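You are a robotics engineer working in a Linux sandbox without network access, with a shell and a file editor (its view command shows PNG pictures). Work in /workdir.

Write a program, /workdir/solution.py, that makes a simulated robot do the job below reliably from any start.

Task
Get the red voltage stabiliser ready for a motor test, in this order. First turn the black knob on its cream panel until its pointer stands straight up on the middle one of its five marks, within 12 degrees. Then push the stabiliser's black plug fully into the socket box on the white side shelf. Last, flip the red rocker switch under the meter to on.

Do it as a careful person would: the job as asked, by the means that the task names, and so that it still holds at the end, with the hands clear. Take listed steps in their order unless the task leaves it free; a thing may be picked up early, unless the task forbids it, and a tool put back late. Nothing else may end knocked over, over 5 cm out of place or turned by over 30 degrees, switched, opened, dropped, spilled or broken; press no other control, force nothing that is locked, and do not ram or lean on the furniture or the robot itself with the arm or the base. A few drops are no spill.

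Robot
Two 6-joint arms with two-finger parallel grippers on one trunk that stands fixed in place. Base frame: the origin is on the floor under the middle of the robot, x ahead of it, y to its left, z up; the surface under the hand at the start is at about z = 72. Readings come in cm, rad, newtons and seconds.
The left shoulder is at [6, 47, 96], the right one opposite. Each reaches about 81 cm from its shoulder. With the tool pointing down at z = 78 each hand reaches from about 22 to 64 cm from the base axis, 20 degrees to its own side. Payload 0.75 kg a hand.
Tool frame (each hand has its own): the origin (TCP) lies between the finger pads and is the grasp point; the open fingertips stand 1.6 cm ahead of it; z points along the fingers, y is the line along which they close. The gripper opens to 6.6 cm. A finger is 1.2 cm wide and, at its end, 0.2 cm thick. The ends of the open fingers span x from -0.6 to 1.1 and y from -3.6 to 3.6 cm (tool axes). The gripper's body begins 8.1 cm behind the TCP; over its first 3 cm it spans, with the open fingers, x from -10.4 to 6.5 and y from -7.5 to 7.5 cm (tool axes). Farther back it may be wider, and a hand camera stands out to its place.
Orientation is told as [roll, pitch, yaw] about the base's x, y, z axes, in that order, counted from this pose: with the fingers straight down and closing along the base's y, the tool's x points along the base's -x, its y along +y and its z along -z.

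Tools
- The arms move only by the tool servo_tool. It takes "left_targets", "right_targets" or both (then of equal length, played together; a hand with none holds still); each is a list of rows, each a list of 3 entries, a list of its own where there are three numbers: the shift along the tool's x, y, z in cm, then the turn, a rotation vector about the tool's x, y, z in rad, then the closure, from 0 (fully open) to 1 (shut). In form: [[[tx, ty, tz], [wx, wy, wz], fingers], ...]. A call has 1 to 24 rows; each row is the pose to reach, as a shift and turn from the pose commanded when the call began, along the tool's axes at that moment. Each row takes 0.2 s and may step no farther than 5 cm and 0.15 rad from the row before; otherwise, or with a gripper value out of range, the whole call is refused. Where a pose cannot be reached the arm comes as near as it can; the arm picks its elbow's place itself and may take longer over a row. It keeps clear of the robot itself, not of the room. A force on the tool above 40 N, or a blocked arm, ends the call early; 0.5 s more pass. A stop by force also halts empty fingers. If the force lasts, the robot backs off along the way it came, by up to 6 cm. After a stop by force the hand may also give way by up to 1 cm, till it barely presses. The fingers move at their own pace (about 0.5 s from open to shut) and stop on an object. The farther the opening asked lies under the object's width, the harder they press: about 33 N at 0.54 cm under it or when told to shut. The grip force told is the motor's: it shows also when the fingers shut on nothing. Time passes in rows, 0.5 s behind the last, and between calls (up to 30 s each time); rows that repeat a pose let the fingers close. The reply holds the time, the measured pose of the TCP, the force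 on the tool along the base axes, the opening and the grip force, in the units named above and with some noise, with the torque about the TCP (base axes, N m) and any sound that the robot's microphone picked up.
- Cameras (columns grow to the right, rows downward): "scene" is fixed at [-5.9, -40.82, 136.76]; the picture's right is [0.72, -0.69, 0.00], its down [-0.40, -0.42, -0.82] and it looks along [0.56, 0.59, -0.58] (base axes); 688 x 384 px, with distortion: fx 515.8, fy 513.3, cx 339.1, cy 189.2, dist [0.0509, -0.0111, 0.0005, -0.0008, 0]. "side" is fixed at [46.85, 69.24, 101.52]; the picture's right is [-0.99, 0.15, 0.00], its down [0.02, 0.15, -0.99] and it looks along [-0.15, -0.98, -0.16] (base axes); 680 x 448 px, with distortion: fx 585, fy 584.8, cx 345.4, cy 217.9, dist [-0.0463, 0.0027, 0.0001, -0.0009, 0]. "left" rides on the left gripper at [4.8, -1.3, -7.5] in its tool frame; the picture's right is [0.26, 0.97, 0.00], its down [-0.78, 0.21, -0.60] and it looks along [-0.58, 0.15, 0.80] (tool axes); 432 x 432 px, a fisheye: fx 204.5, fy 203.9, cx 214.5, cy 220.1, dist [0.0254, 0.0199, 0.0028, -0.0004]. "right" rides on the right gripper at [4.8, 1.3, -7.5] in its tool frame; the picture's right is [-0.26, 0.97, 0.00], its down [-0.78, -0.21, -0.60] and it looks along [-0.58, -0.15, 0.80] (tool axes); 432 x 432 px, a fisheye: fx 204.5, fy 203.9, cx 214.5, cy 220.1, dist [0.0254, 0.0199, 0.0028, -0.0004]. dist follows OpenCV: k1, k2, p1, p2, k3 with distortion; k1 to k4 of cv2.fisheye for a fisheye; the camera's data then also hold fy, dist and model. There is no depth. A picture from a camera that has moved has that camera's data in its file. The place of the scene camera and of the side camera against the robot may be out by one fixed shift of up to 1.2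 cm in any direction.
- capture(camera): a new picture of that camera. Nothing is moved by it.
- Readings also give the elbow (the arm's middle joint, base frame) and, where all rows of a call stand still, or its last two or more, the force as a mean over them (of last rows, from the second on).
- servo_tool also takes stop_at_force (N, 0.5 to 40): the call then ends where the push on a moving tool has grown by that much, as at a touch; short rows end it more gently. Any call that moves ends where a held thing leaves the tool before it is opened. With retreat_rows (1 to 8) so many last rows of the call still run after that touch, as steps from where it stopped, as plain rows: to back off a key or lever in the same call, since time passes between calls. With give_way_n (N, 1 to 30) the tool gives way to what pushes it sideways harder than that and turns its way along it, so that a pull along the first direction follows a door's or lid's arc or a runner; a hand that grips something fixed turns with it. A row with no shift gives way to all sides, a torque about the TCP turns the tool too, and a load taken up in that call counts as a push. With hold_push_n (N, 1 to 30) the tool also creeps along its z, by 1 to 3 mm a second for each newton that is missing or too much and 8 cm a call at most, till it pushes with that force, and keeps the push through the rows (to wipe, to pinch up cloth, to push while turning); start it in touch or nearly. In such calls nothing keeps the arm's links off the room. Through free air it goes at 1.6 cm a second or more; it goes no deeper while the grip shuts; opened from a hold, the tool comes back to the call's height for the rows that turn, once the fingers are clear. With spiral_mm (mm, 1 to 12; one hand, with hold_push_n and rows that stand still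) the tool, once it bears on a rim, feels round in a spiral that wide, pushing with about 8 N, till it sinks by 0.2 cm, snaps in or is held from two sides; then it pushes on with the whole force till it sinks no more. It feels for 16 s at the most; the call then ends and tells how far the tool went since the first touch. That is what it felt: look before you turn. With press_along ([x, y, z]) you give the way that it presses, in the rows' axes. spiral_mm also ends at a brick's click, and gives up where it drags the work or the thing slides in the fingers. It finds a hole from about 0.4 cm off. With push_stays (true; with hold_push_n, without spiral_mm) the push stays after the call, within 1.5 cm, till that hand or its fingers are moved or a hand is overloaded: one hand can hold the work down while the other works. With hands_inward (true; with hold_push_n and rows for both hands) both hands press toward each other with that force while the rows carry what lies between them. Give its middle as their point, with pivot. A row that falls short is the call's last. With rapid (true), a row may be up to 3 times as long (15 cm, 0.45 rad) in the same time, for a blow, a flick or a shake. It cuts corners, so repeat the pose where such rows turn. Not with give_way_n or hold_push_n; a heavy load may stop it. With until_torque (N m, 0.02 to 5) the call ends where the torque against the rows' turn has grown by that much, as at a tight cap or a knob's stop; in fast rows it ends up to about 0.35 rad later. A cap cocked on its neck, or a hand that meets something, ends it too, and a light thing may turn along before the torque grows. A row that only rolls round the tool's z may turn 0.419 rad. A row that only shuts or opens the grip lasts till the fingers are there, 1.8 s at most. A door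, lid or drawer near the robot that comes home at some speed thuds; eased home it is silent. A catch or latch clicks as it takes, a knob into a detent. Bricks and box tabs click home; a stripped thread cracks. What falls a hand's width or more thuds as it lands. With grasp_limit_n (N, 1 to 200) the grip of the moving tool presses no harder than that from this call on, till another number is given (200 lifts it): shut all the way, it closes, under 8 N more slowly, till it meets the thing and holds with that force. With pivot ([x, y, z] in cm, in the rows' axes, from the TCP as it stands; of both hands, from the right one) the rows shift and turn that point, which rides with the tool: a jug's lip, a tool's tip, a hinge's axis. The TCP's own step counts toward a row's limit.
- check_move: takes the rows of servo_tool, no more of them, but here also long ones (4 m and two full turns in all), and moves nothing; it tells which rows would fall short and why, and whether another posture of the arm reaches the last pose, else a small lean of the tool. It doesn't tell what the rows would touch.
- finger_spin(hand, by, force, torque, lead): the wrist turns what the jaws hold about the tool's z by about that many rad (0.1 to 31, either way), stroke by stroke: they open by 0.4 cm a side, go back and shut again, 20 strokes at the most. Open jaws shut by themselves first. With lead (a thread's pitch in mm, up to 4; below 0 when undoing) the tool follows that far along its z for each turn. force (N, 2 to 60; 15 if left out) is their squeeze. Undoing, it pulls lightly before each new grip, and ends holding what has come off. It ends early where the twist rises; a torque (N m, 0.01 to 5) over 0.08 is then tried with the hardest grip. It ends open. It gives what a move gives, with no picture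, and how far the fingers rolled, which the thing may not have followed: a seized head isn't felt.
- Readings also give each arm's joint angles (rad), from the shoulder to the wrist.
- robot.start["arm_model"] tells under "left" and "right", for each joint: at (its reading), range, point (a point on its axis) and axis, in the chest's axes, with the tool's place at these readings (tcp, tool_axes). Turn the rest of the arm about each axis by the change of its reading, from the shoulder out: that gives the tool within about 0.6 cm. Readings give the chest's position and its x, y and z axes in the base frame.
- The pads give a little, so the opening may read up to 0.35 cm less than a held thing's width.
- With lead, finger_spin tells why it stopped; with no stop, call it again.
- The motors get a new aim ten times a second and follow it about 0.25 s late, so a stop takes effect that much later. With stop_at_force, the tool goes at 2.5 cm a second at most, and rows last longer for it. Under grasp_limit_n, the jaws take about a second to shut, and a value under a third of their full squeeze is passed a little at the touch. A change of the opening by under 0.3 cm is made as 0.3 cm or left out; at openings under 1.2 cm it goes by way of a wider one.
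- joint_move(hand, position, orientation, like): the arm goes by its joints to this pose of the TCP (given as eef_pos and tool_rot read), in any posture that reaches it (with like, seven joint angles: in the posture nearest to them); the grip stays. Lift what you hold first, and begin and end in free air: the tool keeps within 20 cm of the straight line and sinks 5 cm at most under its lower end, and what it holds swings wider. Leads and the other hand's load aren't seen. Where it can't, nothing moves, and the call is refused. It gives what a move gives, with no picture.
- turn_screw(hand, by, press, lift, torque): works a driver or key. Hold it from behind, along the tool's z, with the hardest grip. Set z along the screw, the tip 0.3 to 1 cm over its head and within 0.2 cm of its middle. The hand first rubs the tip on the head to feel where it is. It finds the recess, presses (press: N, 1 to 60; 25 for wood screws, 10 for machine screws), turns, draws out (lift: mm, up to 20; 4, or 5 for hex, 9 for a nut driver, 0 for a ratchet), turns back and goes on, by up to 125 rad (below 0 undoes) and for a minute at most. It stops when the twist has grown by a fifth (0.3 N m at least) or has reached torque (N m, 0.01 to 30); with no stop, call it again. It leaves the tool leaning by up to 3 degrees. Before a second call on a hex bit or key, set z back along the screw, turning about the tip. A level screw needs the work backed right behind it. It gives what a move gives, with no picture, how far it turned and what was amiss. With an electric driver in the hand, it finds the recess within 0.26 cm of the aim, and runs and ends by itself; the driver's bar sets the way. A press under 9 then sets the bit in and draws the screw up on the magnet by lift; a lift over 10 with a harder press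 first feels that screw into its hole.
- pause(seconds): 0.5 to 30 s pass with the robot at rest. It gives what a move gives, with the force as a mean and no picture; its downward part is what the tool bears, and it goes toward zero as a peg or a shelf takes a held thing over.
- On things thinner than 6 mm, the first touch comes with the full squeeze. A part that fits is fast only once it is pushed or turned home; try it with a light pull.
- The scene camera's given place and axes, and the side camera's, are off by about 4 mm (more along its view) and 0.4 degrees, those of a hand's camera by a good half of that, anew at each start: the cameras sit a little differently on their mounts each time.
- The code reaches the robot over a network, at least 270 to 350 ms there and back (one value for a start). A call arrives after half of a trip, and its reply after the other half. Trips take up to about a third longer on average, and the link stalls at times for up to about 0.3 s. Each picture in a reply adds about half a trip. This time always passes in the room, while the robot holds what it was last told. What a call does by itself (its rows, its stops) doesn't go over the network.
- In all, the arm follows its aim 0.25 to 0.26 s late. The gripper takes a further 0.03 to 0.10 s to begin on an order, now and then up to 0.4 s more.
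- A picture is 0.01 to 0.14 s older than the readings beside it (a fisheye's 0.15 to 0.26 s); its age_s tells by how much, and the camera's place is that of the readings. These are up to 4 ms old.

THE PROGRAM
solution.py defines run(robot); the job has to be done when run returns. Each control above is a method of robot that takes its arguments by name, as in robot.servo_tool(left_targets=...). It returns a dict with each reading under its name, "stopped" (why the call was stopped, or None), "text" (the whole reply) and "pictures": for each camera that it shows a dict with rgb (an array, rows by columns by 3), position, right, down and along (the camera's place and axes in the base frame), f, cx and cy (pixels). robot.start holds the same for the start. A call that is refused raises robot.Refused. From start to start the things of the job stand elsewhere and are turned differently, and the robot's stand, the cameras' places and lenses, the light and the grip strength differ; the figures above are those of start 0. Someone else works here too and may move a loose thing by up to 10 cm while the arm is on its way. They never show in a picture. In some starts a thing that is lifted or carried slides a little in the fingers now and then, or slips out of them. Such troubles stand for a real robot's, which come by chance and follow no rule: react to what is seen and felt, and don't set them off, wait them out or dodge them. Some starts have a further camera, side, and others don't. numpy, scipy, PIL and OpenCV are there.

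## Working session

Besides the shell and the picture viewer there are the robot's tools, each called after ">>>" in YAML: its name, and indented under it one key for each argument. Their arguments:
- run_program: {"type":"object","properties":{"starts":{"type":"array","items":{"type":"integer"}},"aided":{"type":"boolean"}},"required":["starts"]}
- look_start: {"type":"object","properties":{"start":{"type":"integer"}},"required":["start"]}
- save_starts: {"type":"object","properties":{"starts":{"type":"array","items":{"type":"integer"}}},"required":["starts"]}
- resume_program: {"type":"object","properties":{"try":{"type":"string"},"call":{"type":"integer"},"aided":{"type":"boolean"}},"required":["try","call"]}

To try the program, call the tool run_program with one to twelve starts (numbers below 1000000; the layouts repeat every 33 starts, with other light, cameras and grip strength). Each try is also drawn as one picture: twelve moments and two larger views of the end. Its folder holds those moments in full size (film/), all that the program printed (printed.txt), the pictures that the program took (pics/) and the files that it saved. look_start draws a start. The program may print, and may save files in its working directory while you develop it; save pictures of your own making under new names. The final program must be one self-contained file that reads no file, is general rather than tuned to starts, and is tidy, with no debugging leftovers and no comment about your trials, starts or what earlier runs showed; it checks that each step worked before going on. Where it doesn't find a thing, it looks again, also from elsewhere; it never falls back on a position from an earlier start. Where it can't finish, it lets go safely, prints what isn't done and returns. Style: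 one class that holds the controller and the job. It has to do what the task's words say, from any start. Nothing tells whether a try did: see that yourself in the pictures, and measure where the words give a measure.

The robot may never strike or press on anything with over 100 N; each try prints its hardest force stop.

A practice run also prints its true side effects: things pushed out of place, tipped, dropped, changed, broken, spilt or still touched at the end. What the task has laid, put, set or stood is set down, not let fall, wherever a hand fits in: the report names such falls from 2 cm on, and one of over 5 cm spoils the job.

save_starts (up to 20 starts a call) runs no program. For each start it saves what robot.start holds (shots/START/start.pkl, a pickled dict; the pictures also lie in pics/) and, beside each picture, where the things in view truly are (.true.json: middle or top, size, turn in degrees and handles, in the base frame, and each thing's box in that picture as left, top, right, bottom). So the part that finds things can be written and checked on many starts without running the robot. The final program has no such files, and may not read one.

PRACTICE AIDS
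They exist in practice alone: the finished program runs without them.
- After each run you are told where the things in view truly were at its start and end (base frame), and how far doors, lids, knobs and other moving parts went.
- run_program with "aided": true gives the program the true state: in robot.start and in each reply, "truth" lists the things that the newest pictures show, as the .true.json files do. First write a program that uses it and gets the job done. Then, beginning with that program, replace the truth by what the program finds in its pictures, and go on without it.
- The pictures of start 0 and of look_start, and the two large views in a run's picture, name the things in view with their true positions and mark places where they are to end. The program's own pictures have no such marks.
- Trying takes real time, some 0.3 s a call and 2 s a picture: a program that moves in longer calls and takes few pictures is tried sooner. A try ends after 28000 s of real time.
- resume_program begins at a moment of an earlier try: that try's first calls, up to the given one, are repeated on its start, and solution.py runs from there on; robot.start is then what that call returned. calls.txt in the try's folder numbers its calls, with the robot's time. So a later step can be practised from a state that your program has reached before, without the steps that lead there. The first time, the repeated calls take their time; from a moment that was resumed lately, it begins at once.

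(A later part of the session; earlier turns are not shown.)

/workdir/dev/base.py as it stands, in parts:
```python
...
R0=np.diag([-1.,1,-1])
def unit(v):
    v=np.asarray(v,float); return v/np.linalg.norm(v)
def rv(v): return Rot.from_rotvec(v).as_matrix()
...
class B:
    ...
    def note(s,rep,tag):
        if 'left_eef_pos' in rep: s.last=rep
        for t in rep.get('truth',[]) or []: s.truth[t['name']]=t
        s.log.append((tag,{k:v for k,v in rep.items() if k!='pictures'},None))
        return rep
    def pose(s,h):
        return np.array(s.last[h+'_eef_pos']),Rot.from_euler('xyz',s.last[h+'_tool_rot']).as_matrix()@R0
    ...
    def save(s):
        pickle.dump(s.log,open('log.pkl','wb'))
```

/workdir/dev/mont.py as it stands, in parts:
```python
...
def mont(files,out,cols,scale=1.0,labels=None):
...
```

View /workdir/dev/m.png

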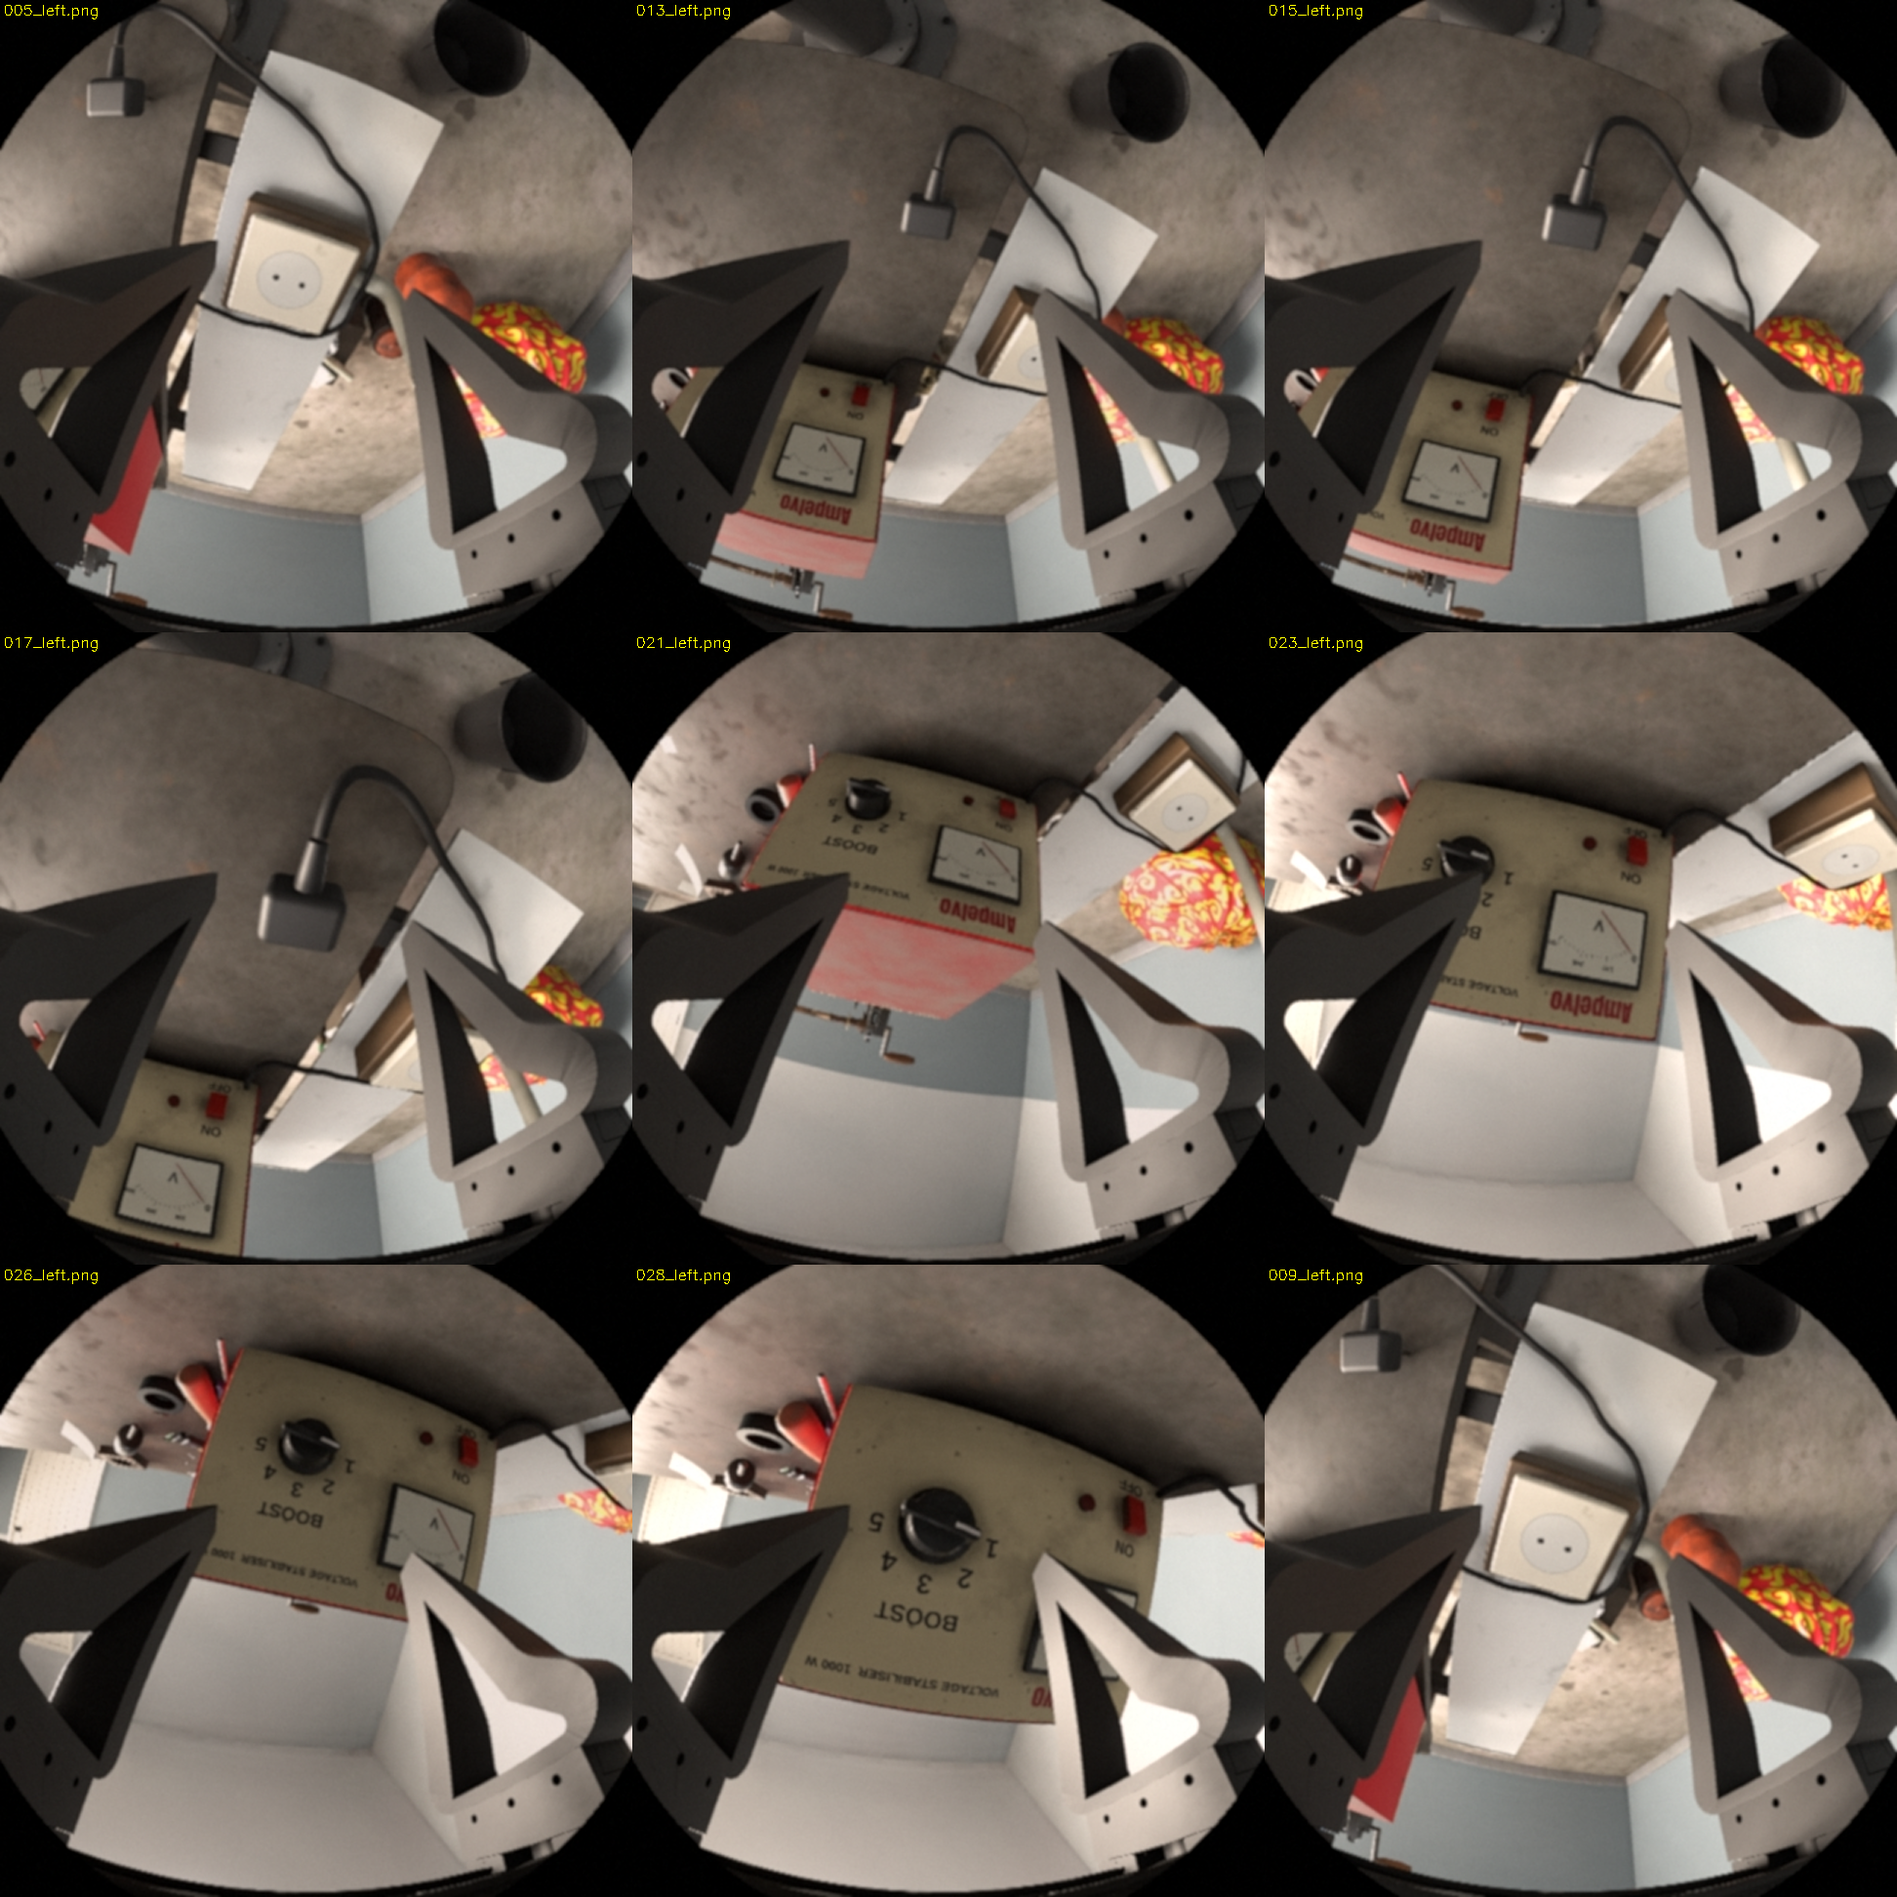

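```bash
cd /workdir; cat > dev/kin.py <<'E'
J6=[0,1,3,4,5,6]
class Kin:
    def __init__(s,start,h):
        m=start['arm_model'][h]; c=np.array(start['chest position'],float); c=np.array([0,0,96.])
        s.at=np.array(m['at'])[J6]; s.lim=np.array(m['range'])[J6]
        s.pt=np.array(m['point'])[J6]+c; s.ax=np.array([unit(a) for a in np.array(m['axis'])[J6]])
        s.p=np.array(m['tcp'])+c; U,_,V=np.linalg.svd(np.array(m['tool_axes']).T); s.R=U@V
    def fk(s,q,jac=False):
        R=np.eye(3); t=np.zeros(3); P=[];A=[]
        for i in range(6):
            P.append(R@s.pt[i]+t); A.append(R@s.ax[i])
            Q=cv2.Rodrigues(s.ax[i]*(q[i]-s.at[i]))[0]
            t=t+R@(s.pt[i]-Q@s.pt[i]); R=R@Q
        p=R@s.p+t
        if not jac: return p,R@s.R
        P=np.array(P);A=np.array(A)
        return p,R@s.R,np.vstack([np.cross(A,p-P).T,A.T]),P
    def ik(s,p,R,q,it=40):
        q=np.array(q,float); W=np.array([1,1,1,20,20,20.])
        for i in range(it):
            p0,R1,J,_=s.fk(q,True); e=np.r_[p-p0,cv2.Rodrigues(R@R1.T)[0].ravel()]*W; J=J*W[:,None]
            if np.linalg.norm(e)<1e-3: break
            d=np.linalg.solve(J.T@J+(0.01+0.05*(e@e))*np.eye(6),J.T@e)
            q=q+d*min(1,0.4/np.abs(d).max())
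        return q,np.linalg.norm(e)
E
cat > dev/e2.py <<'E'
def run(robot):
    b=B(robot); D=[]
    try:
        for h in ('left','right'):
            K=Kin(robot.start,h)
            sg=1 if h=='left' else -1
            def rec(tag,pc,Rc,rep):
                q=np.array(rep[h+'_joint angles'])[J6]; qc,e=K.ik(pc,Rc,q); p,R=b.pose(h); pf,Rf=K.fk(q)
                D.append(dict(h=h,tag=tag,pc=pc.copy(),Rc=Rc.copy(),q=q,qc=qc,p=p,R=R,F=np.r_[rep[h+'_contact_force'],rep[h+'_ft_torque']]))
                print(h,tag,'t',rep['clock'],'dp',np.round(p-pc,2),'dq',np.round(1000*(qc-q)).astype(int),'fkerr',np.round(pf-p,2),'F',rep[h+'_contact_force'],rep[h+'_ft_torque'],rep['stopped'])
            p,R=b.pose(h)
            rep=b.note(robot.servo_tool(**{h+'_targets':[[[0,0,0],[0,0,0],0]]*3}),'x'); rec('still',p,R,rep)
            pc=np.array([36.,24*sg,100]); Rc=rv([0,-.5,0])@R0; Rc=rv([0,0,-.6*sg])@Rc
            rep=b.note(robot.joint_move(hand=h,position=pc.tolist(),orientation=Rot.from_matrix(Rc@R0.T).as_euler('xyz').tolist()),'jm'); rec('jm',pc,Rc,rep)
            print(rep['text'])
            def mv(tag,dp,dw=(0,0,0),hold=2,n=None):
                nonlocal pc,Rc
                t=Rc.T@np.array(dp,float); w=Rc.T@np.array(dw,float)
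                n=n or int(max(1,np.ceil(np.linalg.norm(t)/2),np.ceil(np.linalg.norm(w)/.1)))
                rows=[[(t*k/n).tolist(),(w*k/n).tolist(),0] for k in range(1,n+1)]; rows+=[rows[-1]]*hold
                rep=b.note(robot.servo_tool(**{h+'_targets':rows}),'x'); pc=pc+dp; Rc=rv(dw)@Rc; rec(tag,pc,Rc,rep)
            def pause(t):
                rep=b.note(robot.pause(seconds=t),'p'); rec('pause%g'%t,pc,Rc,rep)
            pause(2)
            mv('up',[0,0,6]); pause(1); pause(5)
            mv('down',[0,0,-6]); pause(1); pause(5)
            for i in range(8): mv('up.5',[0,0,.5])
            for i in range(8): mv('dn.5',[0,0,-.5])
            for v in ([4,0,0],[-4,0,0],[0,4,0],[0,-4,0]): mv(str(v),np.array(v,float))
            for w in ([.3,0,0],[-.3,0,0],[0,.3,0],[0,-.3,0],[0,0,.3],[0,0,-.3]): mv(str(w),np.zeros(3),np.array(w))
            rng=np.random.default_rng(0)
            for i in range(8):
                v=rng.normal(size=3)*2; w=rng.normal(size=3)*.1
                mv('r',v,w,hold=0); mv('-r',-v,-w,hold=0)
            mv('back',np.array([-8,15*sg,0.]))
    finally:
        b.save(); pickle.dump(D,open('D.pkl','wb'))
E
cat dev/base.py dev/kin.py dev/e2.py > solution.py
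```

```text
(no output)
```

>>> run_program:
  starts: [0]
  aided: true

```text
start 0: the program ran to its end; ended at 179 s after 104 calls; force stops 0; side effects: none; picture: runs/004_start0/film.png
truly, at the start (base frame, cm): boost knob middle [44.1, -19.7, 79.6], turned to 0.0 degrees (shut 0.0, open 160.0); stabiliser plug middle [38.7, 3.3, 74.0], turned -127.0 degrees; socket middle [57.3, 6.4, 72.5], turned 45.0 degrees; stabiliser switch middle [51.9, -11.1, 75.6], turned to -12.0 degrees (shut -12.0, open 12.0); voltage stabiliser middle [58.6, -26.3, 80.6], turned 50.0 degrees; stabiliser cord middle [52.0, 6.2, 71.9]; purple slot pick middle [44.4, -30.2, 73.0], turned 140.0 degrees; bearing cup middle [41.9, -38.0, 72.8], turned 45.0 degrees; wooden tool handle middle [48.3, -36.2, 73.3], turned 146.0 degrees; insulation film square middle [25.2, -39.4, 72.0], its own corners [[26.6, -40.3, 72.0], [26.2, -38.0, 72.0], [23.9, -38.5, 72.0], [24.3, -40.7, 72.0]], 100% lying open; insulation film square middle [27.4, -42.6, 72.0], its own corners [[27.5, -44.3, 72.0], [29.0, -42.6, 72.0], [27.2, -41.0, 72.0], [25.7, -42.7, 72.0]], 100% lying open; insulation film square middle [22.7, -41.9, 72.0], its own corners [[23.7, -43.2, 72.0], [24.0, -40.9, 72.0], [21.6, -40.6, 72.0], [21.4, -42.9, 72.0]], 100% lying open; insulation film square middle [24.8, -45.2, 72.0], its own corners [[24.5, -46.8, 72.0], [26.4, -45.6, 72.0], [25.2, -43.6, 72.0], [23.2, -44.8, 72.0]], 100% lying open; insulation film square middle [20.1, -44.5, 72.0], its own corners [[20.8, -46.0, 72.0], [21.7, -43.9, 72.0], [19.5, -42.9, 72.0], [18.6, -45.0, 72.0]], 100% lying open; insulation film square middle [22.3, -47.7, 72.0], its own corners [[21.5, -49.2, 72.0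], [23.7, -48.6, 72.0], [23.1, -46.3, 72.0], [20.8, -46.9, 72.0]], 100% lying open; small motor rotor middle [44.9, -51.4, 74.0], turned 107.0 degrees
truly, at the end (base frame, cm): boost knob middle [44.1, -19.7, 79.6], turned to 0.0 degrees (shut 0.0, open 160.0); stabiliser plug middle [38.7, 3.3, 74.0], turned -127.0 degrees; socket middle [57.3, 6.4, 72.5], turned 45.0 degrees; stabiliser switch middle [51.9, -11.1, 75.6], turned to -12.0 degrees (shut -12.0, open 12.0); insulation film square middle [25.2, -39.4, 72.0], its own corners [[26.6, -40.3, 72.0], [26.2, -38.0, 72.0], [23.9, -38.5, 72.0], [24.3, -40.7, 72.0]], 100% lying open; insulation film square middle [27.4, -42.6, 72.0], its own corners [[27.5, -44.3, 72.0], [29.0, -42.6, 72.0], [27.2, -41.0, 72.0], [25.7, -42.7, 72.0]], 100% lying open; insulation film square middle [22.7, -41.9, 72.0], its own corners [[23.7, -43.2, 72.0], [24.0, -40.9, 72.0], [21.6, -40.6, 72.0], [21.4, -42.9, 72.0]], 100% lying open; insulation film square middle [24.8, -45.2, 72.0], its own corners [[24.5, -46.8, 72.0], [26.4, -45.6, 72.0], [25.2, -43.6, 72.0], [23.2, -44.8, 72.0]], 100% lying open; insulation film square middle [20.1, -44.5, 72.0], its own corners [[20.8, -46.0, 72.0], [21.7, -43.9, 72.0], [19.5, -42.9, 72.0], [18.6, -45.0, 72.0]], 100% lying open; insulation film square middle [22.3, -47.7, 72.0], its own corners [[21.5, -49.2, 72.0], [23.7, -48.6, 72.0], [23.1, -46.3, 72.0], [20.8, -46.9, 72.0]], 100% lying open; bearing cup middle [41.9, -38.0, 72.8], turned 45.0 degrees; ball bearing middle [17.7, -49.2, 72.5], turned 45.0 degrees; ball bearing middle [15.5, -53.0, 72.5], turned 45.0 degrees; purple slot pick middle [44.4, -30.2, 73.0], turned 140.0 degrees; wooden tool handle middle [48.3, -36.2, 73.3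], turned 146.0 degrees; small motor rotor middle [44.9, -51.4, 74.0], turned 107.0 degrees
truly, parts that move: boost knob turns from 0 (shut) to 160 (open) degrees: 0 at the start, 0 to 0 on the way, 0 at the end; stabiliser switch turns from -12 (shut) to 12 (open) degrees: -12 at the start, -12 to -12 on the way, -12 at the end
.3] t 155.1 dp [ 0.01 -0.08 -1.04] dq [  2 -24  -1  -3  -4   5] fkerr [-0.    0.03  0.03] F [7.4, 3.9, 0.6] [-0.04, 0.23, -0.02] None
right r t 156.1 dp [-0.09  0.19 -1.14] dq [ -5 -31   5  -1 -14  -6] fkerr [-0.02 -0.01 -0.02] F [7.4, 7.9, 0.8] [-0.14, 0.39, -0.08] None
right -r t 157.1 dp [ 0.   -0.12 -0.27] dq [ 0 -5 -2  4 -1  2] fkerr [-0.01  0.03 -0.03] F [-5.8, -5.1, -2.2] [0.13, -0.3, 0.04] None
right r t 158.3 dp [-0.19 -0.23 -0.34] dq [  4   3 -11 -10   3   4] fkerr [-0.    0.03  0.04] F [-8.1, -9.1, -4.1] [0.26, -0.15, 0.06] None
right -r t 159.6 dp [ 0.11  0.16 -1.  ] dq [ -3 -31   8   2  -8  -1] fkerr [-0.02  0.01  0.03] F [8.9, 8.8, 2.4] [-0.27, 0.25, -0.04] None
right r t 161.1 dp [ 0.28 -0.09 -0.84] dq [ 12 -29   5 -11   1  11] fkerr [-0.01 -0.   -0.02] F [10.2, 8.1, -0.4] [0.1, 0.03, 0.03] None
right -r t 162.6 dp [-0.37 -0.08 -0.5 ] dq [ -9  -1 -11   8  -1 -10] fkerr [-0.01  0.06  0.01] F [-8.5, -5.5, -4.0] [0.18, -0.3, 0.04] None
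right r t 163.9 dp [-0.09  0.03 -0.  ] dq [ -8  -2   5  22  -9 -23] fkerr [ 0.02  0.02 -0.02] F [0.7, 1.7, 6.2] [-0.25, 0.21, 0.0] None
right -r t 165.2 dp [-0.09 -0.1  -0.62] dq [  2 -10  -6  -6  -1   0] fkerr [-0.03  0.   -0.03] F [-6.1, -7.0, -4.2] [0.2, -0.14, -0.01] None
right r t 166.5 dp [-0.37 -0.27 -0.57] dq [ -1  -3 -10   0  -9  -8] fkerr [ 0.    0.02 -0.01] F [-6.9, -9.2, -1.7] [-0.19, 0.35, -0.07] None
right -r t 167.7 dp [ 0.14  0.14 -1.06] dq [ -3 -29   1   8   3  -1] fkerr [-0.   -0.03  0.01] F [9.6, 9.4, -0.5] [0.17, -0.28, 0.03] None
right r t 169.0 dp [ 0.1   0.14 -0.96] dq [ -4 -29   3   9  -1 -11] fkerr [ 0.01 -0.03  0.02] F [8.7, 9.2, 2.7] [-0.31, 0.24, 0.01] None
right -r t 170.2 dp [-0.19 -0.22 -0.48] dq [  5  -3  -9 -10  -1  11] fkerr [ 0.02  0.01 -0.02] F [-7.6, -8.2, -5.5] [0.24, -0.19, 0.01] None
right r t 171.6 dp [ 0.07  0.04 -0.94] dq [ -1 -27   5   9 -14  -7] fkerr [-0.03 -0.02 -0.02] F [8.6, 7.5, 2.8] [-0.22, 0.27, 0.07] None
right -r t 173.0 dp [-0.12 -0.32 -0.48] dq [  7   1 -13  -6   4   7] fkerr [ 0.   -0.01  0.03] F [-7.5, -7.4, -4.6] [0.26, -0.13, -0.02] None
right r t 174.4 dp [-0.38 -0.33 -0.54] dq [  0   5 -21   2   2   2] fkerr [-0.04  0.03  0.02] F [-10.2, -5.5, -4.4] [0.07, -0.26, -0.03] None
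right -r t 175.9 dp [ 0.17 -0.05 -0.92] dq [  9 -27   6 -13  -8  16] fkerr [ 0.01 -0.02  0.02] F [10.3, 7.2, 2.3] [-0.19, 0.32, -0.02] None
right back t 179.0 dp [ 0.1   0.04 -0.12] dq [ -6 -15   8   7  -7  -8] fkerr [-0.    0.02  0.  ] F [9.1, 5.1, 2.9] [-0.04, -0.34, -0.05] None
```

```bash
cd /workdir; cut -c1-175 runs/004_start0/printed.txt | sed 's/fkerr \[[^]]*\]//' | grep -v "^right_\|^left_\|^chest" | head -100
```

```text
left still t 1.4 dp [ 0.01  0.   -0.01] dq [ 1  2 -3  0  3 -1]  F [5.0, -5.0, 4.1] [0.22, 0.29, 0.04] None
left jm t 3.3 dp [ 0.01 -0.2  -1.05] dq [ -2 -29   3   1  -4 -11]  F [11.7, -9.9, 3.1] [0.08, 0.28, 0.07] None
clock: 3.3
left pause2 t 6.2 dp [ 0.05 -0.01 -1.07] dq [  1 -27  -1  -3  -3   3]  F [8.1, -6.9, -1.0] [0.09, 0.01, -0.01] None
left up t 8.0 dp [-0.18  0.22 -1.77] dq [  3 -21 -25  -2   4   4]  F [0.9, -2.0, -10.1] [-0.12, -0.29, 0.02] None
left pause1 t 9.9 dp [-0.15  0.22 -1.69] dq [  3 -21 -24  -2   4   4]  F [0.9, -2.3, -7.5] [-0.11, -0.26, -0.02] None
left pause5 t 15.7 dp [-0.08  0.19 -1.45] dq [  5 -19 -20  -2   3   4]  F [3.0, -2.6, -4.8] [-0.07, -0.18, 0.01] None
left down t 17.6 dp [-0.17 -0.05  0.08] dq [-2  2  3 -3 -8  0]  F [1.6, -0.1, 7.5] [0.11, 0.38, 0.02] None
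left pause1 t 19.4 dp [-0.17 -0.04  0.02] dq [-2  2  1 -3 -8  0]  F [0.7, -0.3, 6.5] [0.15, 0.28, -0.01] None
left pause5 t 25.2 dp [-0.22 -0.02 -0.12] dq [-2  1 -2 -1 -6  0]  F [-0.1, 0.5, 4.6] [0.08, 0.26, 0.04] None
left up.5 t 26.6 dp [-0.32  0.1  -0.7 ] dq [ -2  -4 -15   0   2  -1]  F [-6.4, 7.3, -5.1] [-0.21, -0.22, 0.0] None
left up.5 t 28.0 dp [-0.36  0.11 -0.98] dq [ -2  -9 -18   1   3  -3]  F [-6.6, 4.5, -7.9] [-0.12, -0.25, -0.01] None
left up.5 t 29.5 dp [-0.3   0.08 -1.08] dq [ -2 -14 -17  -1   2  -3]  F [-5.6, 3.9, -8.6] [-0.13, -0.29, -0.01] None
left up.5 t 31.0 dp [-0.28  0.09 -1.24] dq [ -2 -18 -16   0   0   0]  F [-3.6, 1.3, -8.9] [-0.13, -0.3, -0.03] None
left up.5 t 32.4 dp [-0.25  0.09 -1.39] dq [ -2 -22 -17  -1   2  -1]  F [-3.0, 1.0, -9.4] [-0.1, -0.33, -0.03] None
left up.5 t 33.9 dp [-0.19  0.07 -1.46] dq [ -1 -24 -15   0   2  -1]  F [0.8, -0.9, -8.0] [-0.16, -0.25, -0.02] None
left up.5 t 35.3 dp [-0.15  0.05 -1.58] dq [ -1 -27 -17  -1   3   0]  F [-1.5, -0.5, -9.3] [-0.17, -0.32, -0.01] None
left up.5 t 36.8 dp [-0.12  0.07 -1.63] dq [  1 -30 -13   0   1   3]  F [-0.6, -1.4, -10.5] [-0.12, -0.31, -0.02] None
left dn.5 t 38.2 dp [ 0.11 -0.04 -0.97] dq [  3 -25   1  -3  -6   5]  F [5.3, -5.5, 1.6] [0.34, 0.22, 0.01] None
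left dn.5 t 39.6 dp [ 0.15 -0.07 -0.67] dq [  3 -22   6  -3  -9   6]  F [8.1, -7.2, 4.6] [0.25, 0.27, 0.0] None
left dn.5 t 41.1 dp [ 0.09 -0.04 -0.56] dq [  3 -19   4  -4  -6   4]  F [7.2, -6.2, 5.2] [0.19, 0.3, 0.04] None
left dn.5 t 42.6 dp [ 0.09 -0.06 -0.36] dq [  3 -15   7  -5  -9   5]  F [4.9, -4.3, 5.7] [0.16, 0.35, 0.04] None
left dn.5 t 44.2 dp [-0.01 -0.02 -0.35] dq [  1 -11   2  -6  -8   6]  F [5.8, -4.0, 6.5] [0.18, 0.32, 0.03] None
left dn.5 t 45.6 dp [-0.1  -0.02 -0.24] dq [-1 -6  0 -3 -6  0]  F [3.4, -2.3, 7.1] [0.15, 0.32, 0.03] None
left dn.5 t 47.0 dp [-0.05 -0.04  0.04] dq [-1 -1  4 -4 -7  2]  F [0.3, -1.9, 7.4] [0.2, 0.22, 0.05] None
left dn.5 t 48.4 dp [-0.15  0.03  0.  ] dq [-1  4 -1 -5 -4  3]  F [1.2, -1.7, 7.3] [0.19, 0.32, 0.05] None
left [4, 0, 0] t 50.1 dp [-0.3   0.17 -0.64] dq [  0  -4 -14   0   0   2]  F [-12.7, 7.1, -4.2] [0.0, -0.19, 0.0] None
left [-4, 0, 0] t 51.7 dp [ 0.11 -0.14 -1.33] dq [  1 -36   1  -3   4   1]  F [12.7, -8.4, 2.8] [0.17, 0.31, 0.02] None
left [0, 4, 0] t 53.3 dp [ 0.23 -0.25 -0.91] dq [ -3 -33   5   2   4  -1]  F [11.5, -8.6, 0.7] [-0.1, -0.32, 0.0] None
left [0, -4, 0] t 54.9 dp [-0.28  0.27 -0.55] dq [  5   1 -15  -6   1   6]  F [-9.6, 8.5, -4.7] [-0.21, -0.14, 0.02] None
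left [0.3, 0, 0] t 56.7 dp [-0.18  0.25 -0.53] dq [  5  -1 -14  -9   5   7]  F [-7.9, 10.7, -5.8] [-0.31, -0.1, -0.08] None
left [-0.3, 0, 0] t 58.6 dp [-0.08 -0.12 -1.04] dq [ -4 -27   1   2  -6  -6]  F [11.5, -8.8, 2.5] [0.21, 0.26, 0.02] None
left [0, 0.3, 0] t 60.5 dp [-0.33  0.04 -0.55] dq [ -5  -3 -12   2   2  -2]  F [-12.0, 7.3, -6.0] [-0.09, -0.36, 0.07] None
left [0, -0.3, 0] t 62.3 dp [ 0.04  0.01 -1.13] dq [  3 -29  -1  -5  -4   6]  F [12.8, -8.8, 2.9] [0.15, 0.35, 0.0] None
left [0, 0, 0.3] t 64.1 dp [-0.26  0.24 -0.83] dq [  3  -4 -19  -3   8   0]  F [-6.7, 8.2, -6.4] [-0.33, -0.06, -0.03] None
left [0, 0, -0.3] t 65.9 dp [ 0.06 -0.09 -1.  ] dq [ -1 -27   3   2  -3  -2]  F [10.3, -9.6, 3.1] [0.27, 0.2, 0.05] None
left r t 67.0 dp [-0.08  0.21 -1.77] dq [  6 -32 -14 -10   2   6]  F [2.4, -1.5, -7.1] [0.05, 0.15, 0.04] None
left -r t 68.0 dp [ 0.11 -0.02 -0.59] dq [ -1 -17   1   9   1  -4]  F [6.2, -6.0, 3.6] [0.21, 0.13, 0.03] None
left r t 69.2 dp [ 0.06 -0.03 -0.38] dq [ -2 -14   8   8 -12  -1]  F [5.4, -4.2, 4.5] [0.14, 0.2, -0.07] None
left -r t 70.5 dp [-0.08  0.19 -1.01] dq [  6 -17 -11  -8   6   5]  F [-4.8, 5.5, -7.4] [-0.23, -0.14, -0.02] None
left r t 71.9 dp [ 0.2   0.12 -0.86] dq [  9 -29   6  -8  -8  11]  F [11.1, -9.1, 1.1] [0.19, 0.3, 0.06] None
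left -r t 73.3 dp [-0.27  0.1  -0.6 ] dq [  1  -3 -15  -5   6   8]  F [-10.4, 6.9, -5.4] [-0.1, -0.24, -0.06] None
left r t 74.5 dp [ 0.08  0.01 -0.22] dq [  5  -3  -2 -11   6   6]  F [-2.0, 3.7, 0.1] [-0.29, -0.19, -0.07] None
left -r t 75.7 dp [-0.16  0.27 -0.67] dq [ 3 -8 -8  4 -4  3]  F [-5.3, 3.2, -1.6] [0.3, 0.2, 0.02] None
left r t 77.0 dp [ 0.07 -0.15  0.06] dq [ -5  -6  11  11 -11  -8]  F [1.4, -1.3, 7.4] [0.27, 0.19, -0.04] None
left -r t 78.2 dp [-0.09  0.16 -1.51] dq [  5 -27 -13  -5   6   5]  F [-0.4, 1.7, -10.0] [-0.25, -0.13, -0.01] None
left r t 79.4 dp [ 0.08  0.1  -1.3 ] dq [  9 -33  -3 -13   2  16]  F [4.8, -3.5, -5.6] [-0.26, -0.12, 0.0] None
left -r t 80.7 dp [-0.33  0.17 -1.25] dq [ -2 -20  -9   2  -8  -2]  F [-0.8, 0.3, -4.8] [0.27, 0.19, -0.02] None
left r t 82.2 dp [-0.23  0.24 -1.51] dq [  5 -22 -17 -12   2   8]  F [-1.0, 2.0, -8.9] [-0.3, -0.04, -0.1] None
left -r t 83.6 dp [-0.03 -0.04 -0.55] dq [ -4 -15   3   9  -6  -4]  F [4.4, -4.2, 3.9] [0.29, 0.21, 0.02] None
left r t 85.0 dp [-0.38  0.1  -0.56] dq [ -6   2 -20   6   8   1]  F [-12.3, 7.1, -6.1] [-0.07, -0.3, -0.04] None
left -r t 86.4 dp [ 0.09 -0.04 -1.04] dq [  5 -29   5  -6  -6  -4]  F [11.1, -8.7, 2.5] [0.05, 0.31, 0.06] None
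left back t 89.5 dp [ 0.   -0.01 -0.33] dq [  0 -11  -2  -1   0   0]  F [12.7, -4.5, 3.4] [0.11, -0.32, 0.09] None
right still t 90.9 dp [0. 0. 0.] dq [-1  1 -1  0  1  0]  F [0.4, -0.6, 0.6] [0.02, 0.0, 0.02] None
right jm t 92.7 dp [-0.07  0.1  -1.05] dq [ -3 -25   1  -5  -6  -1]  F [9.9, 9.0, 1.9] [-0.11, 0.28, -0.08] None
clock: 92.7
right pause2 t 95.5 dp [-0.1   0.05 -1.1 ] dq [ -2 -24  -2  -3  -3   0]  F [8.1, 8.6, 1.9] [-0.17, 0.34, -0.07] None
right up t 97.3 dp [ 0.09  0.04 -1.48] dq [  0 -30 -10  -2   1   2]  F [0.7, 1.5, -8.2] [0.17, -0.3, -0.01] None
right pause1 t 99.1 dp [ 0.1   0.06 -1.4 ] dq [  0 -28  -8  -2   1   2]  F [0.8, 0.9, -6.9] [0.18, -0.25, 0.02] None
right pause5 t 105.0 dp [ 0.12  0.05 -1.21] dq [  2 -26  -6  -2  -1   4]  F [2.0, 3.0, -4.8] [0.11, -0.22, 0.04] None
right down t 106.8 dp [-0.02 -0.06 -0.08] dq [ 2 -1 -1 -6 -3  9]  F [1.0, -0.4, 6.9] [-0.2, 0.35, -0.01] None
right pause1 t 108.6 dp [-0.04 -0.08 -0.11] dq [ 2 -1 -1 -6 -3  9]  F [-0.2, 0.2, 5.5] [-0.16, 0.35, -0.04] None
right pause5 t 114.5 dp [-0.08 -0.1  -0.25] dq [ 4 -1 -4 -6 -1  9]  F [-1.8, -2.3, 3.6] [-0.11, 0.21, -0.06] None
right up.5 t 115.9 dp [-0.18 -0.2  -0.78] dq [  4  -8 -14  -4   4   6]  F [-7.0, -4.7, -6.8] [0.22, -0.25, -0.04] None
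right up.5 t 117.4 dp [-0.2  -0.25 -1.17] dq [  4 -13 -20  -3   8   5]  F [-4.0, -1.2, -7.2] [0.18, -0.29, 0.03] None
right up.5 t 118.8 dp [-0.19 -0.26 -1.24] dq [  4 -16 -16  -2   2   4]  F [-1.0, -2.0, -8.0] [0.24, -0.26, 0.04] None
right up.5 t 120.2 dp [-0.13 -0.21 -1.35] dq [  4 -20 -16  -2   5   3]  F [-0.6, -1.0, -8.0] [0.19, -0.31, 0.05] None
right up.5 t 121.6 dp [-0.12 -0.22 -1.52] dq [  2 -23 -17  -1   6   2]  F [0.6, 0.3, -8.1] [0.16, -0.3, 0.02] None
right up.5 t 123.1 dp [-0.13 -0.21 -1.56] dq [  2 -24 -19   0   5   1]  F [1.0, -0.2, -8.3] [0.17, -0.28, 0.05] None
right up.5 t 124.5 dp [-0.06 -0.14 -1.55] dq [  2 -25 -17  -1   7   0]  F [0.2, 0.6, -8.7] [0.17, -0.36, 0.03] None
right up.5 t 126.0 dp [-0.07 -0.15 -1.59] dq [  2 -24 -19   0   4   1]  F [0.8, 0.4, -8.9] [0.17, -0.3, -0.04] None
right dn.5 t 127.4 dp [ 0.06 -0.02 -0.96] dq [  2 -21  -5  -1  -2   2]  F [8.4, 6.7, 3.9] [-0.31, 0.27, 0.02] None
right dn.5 t 128.8 dp [ 0.02 -0.02 -0.8 ] dq [  2 -17  -3  -1  -2   3]  F [6.8, 4.1, 5.1] [-0.18, 0.33, -0.04] None
right dn.5 t 130.3 dp [ 0.02 -0.05 -0.58] dq [  2 -13   1  -2  -5   4]  F [5.3, 4.0, 4.6] [-0.19, 0.32, -0.03] None
right dn.5 t 131.7 dp [ 0.02 -0.01 -0.38] dq [  2 -10   0  -3  -4   5]  F [4.5, 2.4, 4.8] [-0.21, 0.35, -0.04] None
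right dn.5 t 133.1 dp [ 0.06  0.01 -0.14] dq [ 2 -6  3 -3 -3  4]  F [2.9, 0.1, 6.2] [-0.19, 0.37, 0.01] None
right dn.5 t 134.5 dp [ 0.05 -0.01 -0.06] dq [ 2 -4  3 -4 -4  5]  F [1.0, -0.6, 6.8] [-0.2, 0.38, 0.01] None
right dn.5 t 136.0 dp [-0.05 -0.05  0.04] dq [ 2  1  2 -4 -7  4]  F [1.3, 0.8, 5.6] [-0.16, 0.36, -0.02] None
right dn.5 t 137.4 dp [-0.1  -0.1  -0.13] dq [ 2  1 -2 -5 -3  7]  F [-0.1, -0.5, 5.7] [-0.18, 0.33, -0.01] None
right [4, 0, 0] t 139.1 dp [-0.34 -0.25 -0.62] dq [  1  -2 -15  -2  -1   6]  F [-11.7, -5.7, -2.4] [-0.16, 0.12, -0.01] None
right [-4, 0, 0] t 140.7 dp [ 0.23 -0.12 -1.07] dq [  7 -29   1  -6   1   9]  F [12.0, 6.8, 2.0] [-0.13, 0.25, -0.02] None
right [0, 4, 0] t 142.3 dp [-0.07 -0.4  -0.67] dq [  8  -2 -18  -6   8   9]  F [-7.2, -9.1, -5.7] [0.28, -0.16, 0.01] None
right [0, -4, 0] t 143.9 dp [-0.13  0.16 -1.02] dq [ -7 -24  -2   4  -3  -7]  F [9.3, 9.7, 1.6] [-0.17, 0.09, -0.03] None
right [0.3, 0, 0] t 145.9 dp [-0.04  0.14 -0.94] dq [ -4 -25   1   0  -2   1]  F [10.2, 6.7, 1.8] [-0.16, 0.25, 0.15] None
right [-0.3, 0, 0] t 147.8 dp [-0.2  -0.22 -0.51] dq [ 2 -3 -9 -3 -3 -3]  F [-7.2, -8.1, -5.4] [0.29, -0.24, -0.01] None
right [0, 0.3, 0] t 149.7 dp [-0.29 -0.11 -0.48] dq [ -4  -3 -12   5   0  -4]  F [-11.4, -5.7, -4.5] [0.1, -0.38, -0.06] None
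right [0, -0.3, 0] t 151.4 dp [ 0.   -0.04 -1.  ] dq [  2 -25   1  -3  -6   4]  F [10.9, 6.7, 3.2] [-0.18, 0.35, -0.04] None
right [0, 0, 0.3] t 153.3 dp [-0.19  0.   -0.89] dq [ -7 -13 -11   9   8 -10]  F [1.8, 3.1, -2.3] [0.1, -0.34, -0.07] None
right [0, 0, -0.3] t 155.1 dp [ 0.01 -0.08 -1.04] dq [  2 -24  -1  -3  -4   5]  F [7.4, 3.9, 0.6] [-0.04, 0.23, -0.02] None
right r t 156.1 dp [-0.09  0.19 -1.14] dq [ -5 -31   5  -1 -14  -6]  F [7.4, 7.9, 0.8] [-0.14, 0.39, -0.08] None
right -r t 157.1 dp [ 0.   -0.12 -0.27] dq [ 0 -5 -2  4 -1  2]  F [-5.8, -5.1, -2.2] [0.13, -0.3, 0.04] None
right r t 158.3 dp [-0.19 -0.23 -0.34] dq [  4   3 -11 -10   3   4]  F [-8.1, -9.1, -4.1] [0.26, -0.15, 0.06] None
right -r t 159.6 dp [ 0.11  0.16 -1.  ] dq [ -3 -31   8   2  -8  -1]  F [8.9, 8.8, 2.4] [-0.27, 0.25, -0.04] None
right r t 161.1 dp [ 0.28 -0.09 -0.84] dq [ 12 -29   5 -11   1  11]  F [10.2, 8.1, -0.4] [0.1, 0.03, 0.03] None
right -r t 162.6 dp [-0.37 -0.08 -0.5 ] dq [ -9  -1 -11   8  -1 -10]  F [-8.5, -5.5, -4.0] [0.18, -0.3, 0.04] None
right r t 163.9 dp [-0.09  0.03 -0.  ] dq [ -8  -2   5  22  -9 -23]  F [0.7, 1.7, 6.2] [-0.25, 0.21, 0.0] None
right -r t 165.2 dp [-0.09 -0.1  -0.62] dq [  2 -10  -6  -6  -1   0]  F [-6.1, -7.0, -4.2] [0.2, -0.14, -0.01] None
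right r t 166.5 dp [-0.37 -0.27 -0.57] dq [ -1  -3 -10   0  -9  -8]  F [-6.9, -9.2, -1.7] [-0.19, 0.35, -0.07] None
right -r t 167.7 dp [ 0.14  0.14 -1.06] dq [ -3 -29   1   8   3  -1]  F [9.6, 9.4, -0.5] [0.17, -0.28, 0.03] None
right r t 169.0 dp [ 0.1   0.14 -0.96] dq [ -4 -29   3   9  -1 -11]  F [8.7, 9.2, 2.7] [-0.31, 0.24, 0.01] None
```

```bash
cd /workdir; cat > dev/a2.py <<'E'
exec(open('dev/base.py').read()); exec(open('dev/kin.py').read())
D=pickle.load(open('runs/004_start0/D.pkl','rb')); st=pickle.load(open('shots/0/start.pkl','rb'))
import matplotlib; matplotlib.use('Agg'); import matplotlib.pyplot as plt
fig,ax=plt.subplots(2,6,figsize=(20,7))
for r,h in enumerate(('left','right')):
    K=Kin(st,h); X=[];Y=[];G=[]
    for d in D:
        if d['h']!=h or d['tag'] in('still',): continue
        p,R,J,P=K.fk(d['q'],True); J=J.copy(); J[:3]/=100
        X.append(d['qc']-d['q']); Y.append(J.T@d['F']); G.append(d['tag'] in('r','-r'))
    X=np.array(X);Y=np.array(Y);G=np.array(G)
    for j in range(6):
        ax[r,j].plot(1000*X[~G,j],Y[~G,j],'b.');ax[r,j].plot(1000*X[G,j],Y[G,j],'r.'); ax[r,j].grid()
        print(h,j,np.polyfit(X[~G,j],Y[~G,j],1))
plt.tight_layout();plt.savefig('dev/m.png',dpi=80)
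E
python3 dev/a2.py
```

```text
Traceback (most recent call last):
  File "/workdir/dev/a2.py", line 3, in <module>
    import matplotlib; matplotlib.use('Agg'); import matplotlib.pyplot as plt
    ^^^^^^^^^^^^^^^^^
ModuleNotFoundError: No module named 'matplotlib'
```

```bash
cd /workdir; pip list 2>/dev/null | head -40; which gcc g++ cc; cat > dev/plot.py <<'E'
import cv2,numpy as np
def plot(series,title='',size=(330,260),xl=None,yl=None,line=False):
    W,H=size; im=np.full((H,W,3),255,np.uint8)
    X=np.concatenate([np.asarray(s[0],float) for s in series]);Y=np.concatenate([np.asarray(s[1],float) for s in series])
    x0,x1=xl or (X.min(),X.max()+1e-9);y0,y1=yl or (Y.min(),Y.max()+1e-9)
    f=lambda x,y:(int(35+(W-45)*(x-x0)/(x1-x0)),int(H-20-(H-40)*(y-y0)/(y1-y0)))
    for t in np.linspace(0,1,5):
        x=x0+t*(x1-x0);y=y0+t*(y1-y0)
        cv2.line(im,f(x,y0),f(x,y1),(220,220,220));cv2.line(im,f(x0,y),f(x1,y),(220,220,220))
        cv2.putText(im,'%.3g'%x,(f(x,y0)[0]-12,H-5),0,.33,(0,0,0));cv2.putText(im,'%.3g'%y,(0,f(x0,y)[1]+3),0,.33,(0,0,0))
    C=[(255,0,0),(0,0,255),(0,150,0),(0,150,255),(200,0,200),(0,0,0)]
    for k,s in enumerate(series):
        P=[f(x,y) for x,y in zip(s[0],s[1])]
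        for p in P: cv2.circle(im,p,2,C[k%6],-1)
        if line: cv2.polylines(im,[np.array(P)],False,C[k%6])
    cv2.putText(im,title,(40,12),0,.45,(0,0,0)); return im
E
cat > dev/a2.py <<'E'
exec(open('dev/base.py').read()); exec(open('dev/kin.py').read())
from plot import plot; from mont import mont
D=pickle.load(open('runs/004_start0/D.pkl','rb')); st=pickle.load(open('shots/0/start.pkl','rb'))
I=[]
for r,h in enumerate(('left','right')):
    K=Kin(st,h); X=[];Y=[];G=[]
    for d in D:
        if d['h']!=h or d['tag'] in('still',): continue
        p,R,J,P=K.fk(d['q'],True); J=J.copy(); J[:3]/=100
        X.append(d['qc']-d['q']); Y.append(J.T@d['F']); G.append(d['tag'] in('r','-r'))
    X=np.array(X);Y=np.array(Y);G=np.array(G)
    for j in range(6):
        I.append(plot([(1000*X[~G,j],Y[~G,j]),(1000*X[G,j],Y[G,j])],f'{h} {j}'))
        print(h,j,np.polyfit(X[~G,j],Y[~G,j],1))
mont(I,'dev/m.png',6)
E
python3 dev/a2.py
```

```text
left 0 [-49.0034814    0.05428939]
left 1 [-52.72294065  -0.30084533]
left 2 [-363.30544155   -2.65268155]
left 3 [-10.77840977   0.04012671]
left 4 [ 1.91982846e+02 -2.20562972e-02]
left 5 [-0.71493574  0.0070639 ]
right 0 [-8.05647206e+01  6.56096338e-02]
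right 1 [-82.18419538  -0.78282562]
right 2 [-360.89290646   -2.55386491]
right 3 [18.79042258  0.05589252]
right 4 [168.31465511  -0.19634417]
right 5 [ 4.26503469e+00 -1.05880673e-03]which: no gcc in (/usr/local/sbin:/usr/local/bin:/usr/sbin:/usr/bin:/sbin:/bin)
which: no g++ in (/usr/local/sbin:/usr/local/bin:/usr/sbin:/usr/bin:/sbin:/bin)
which: no cc in (/usr/local/sbin:/usr/local/bin:/usr/sbin:/usr/bin:/sbin:/bin)
```

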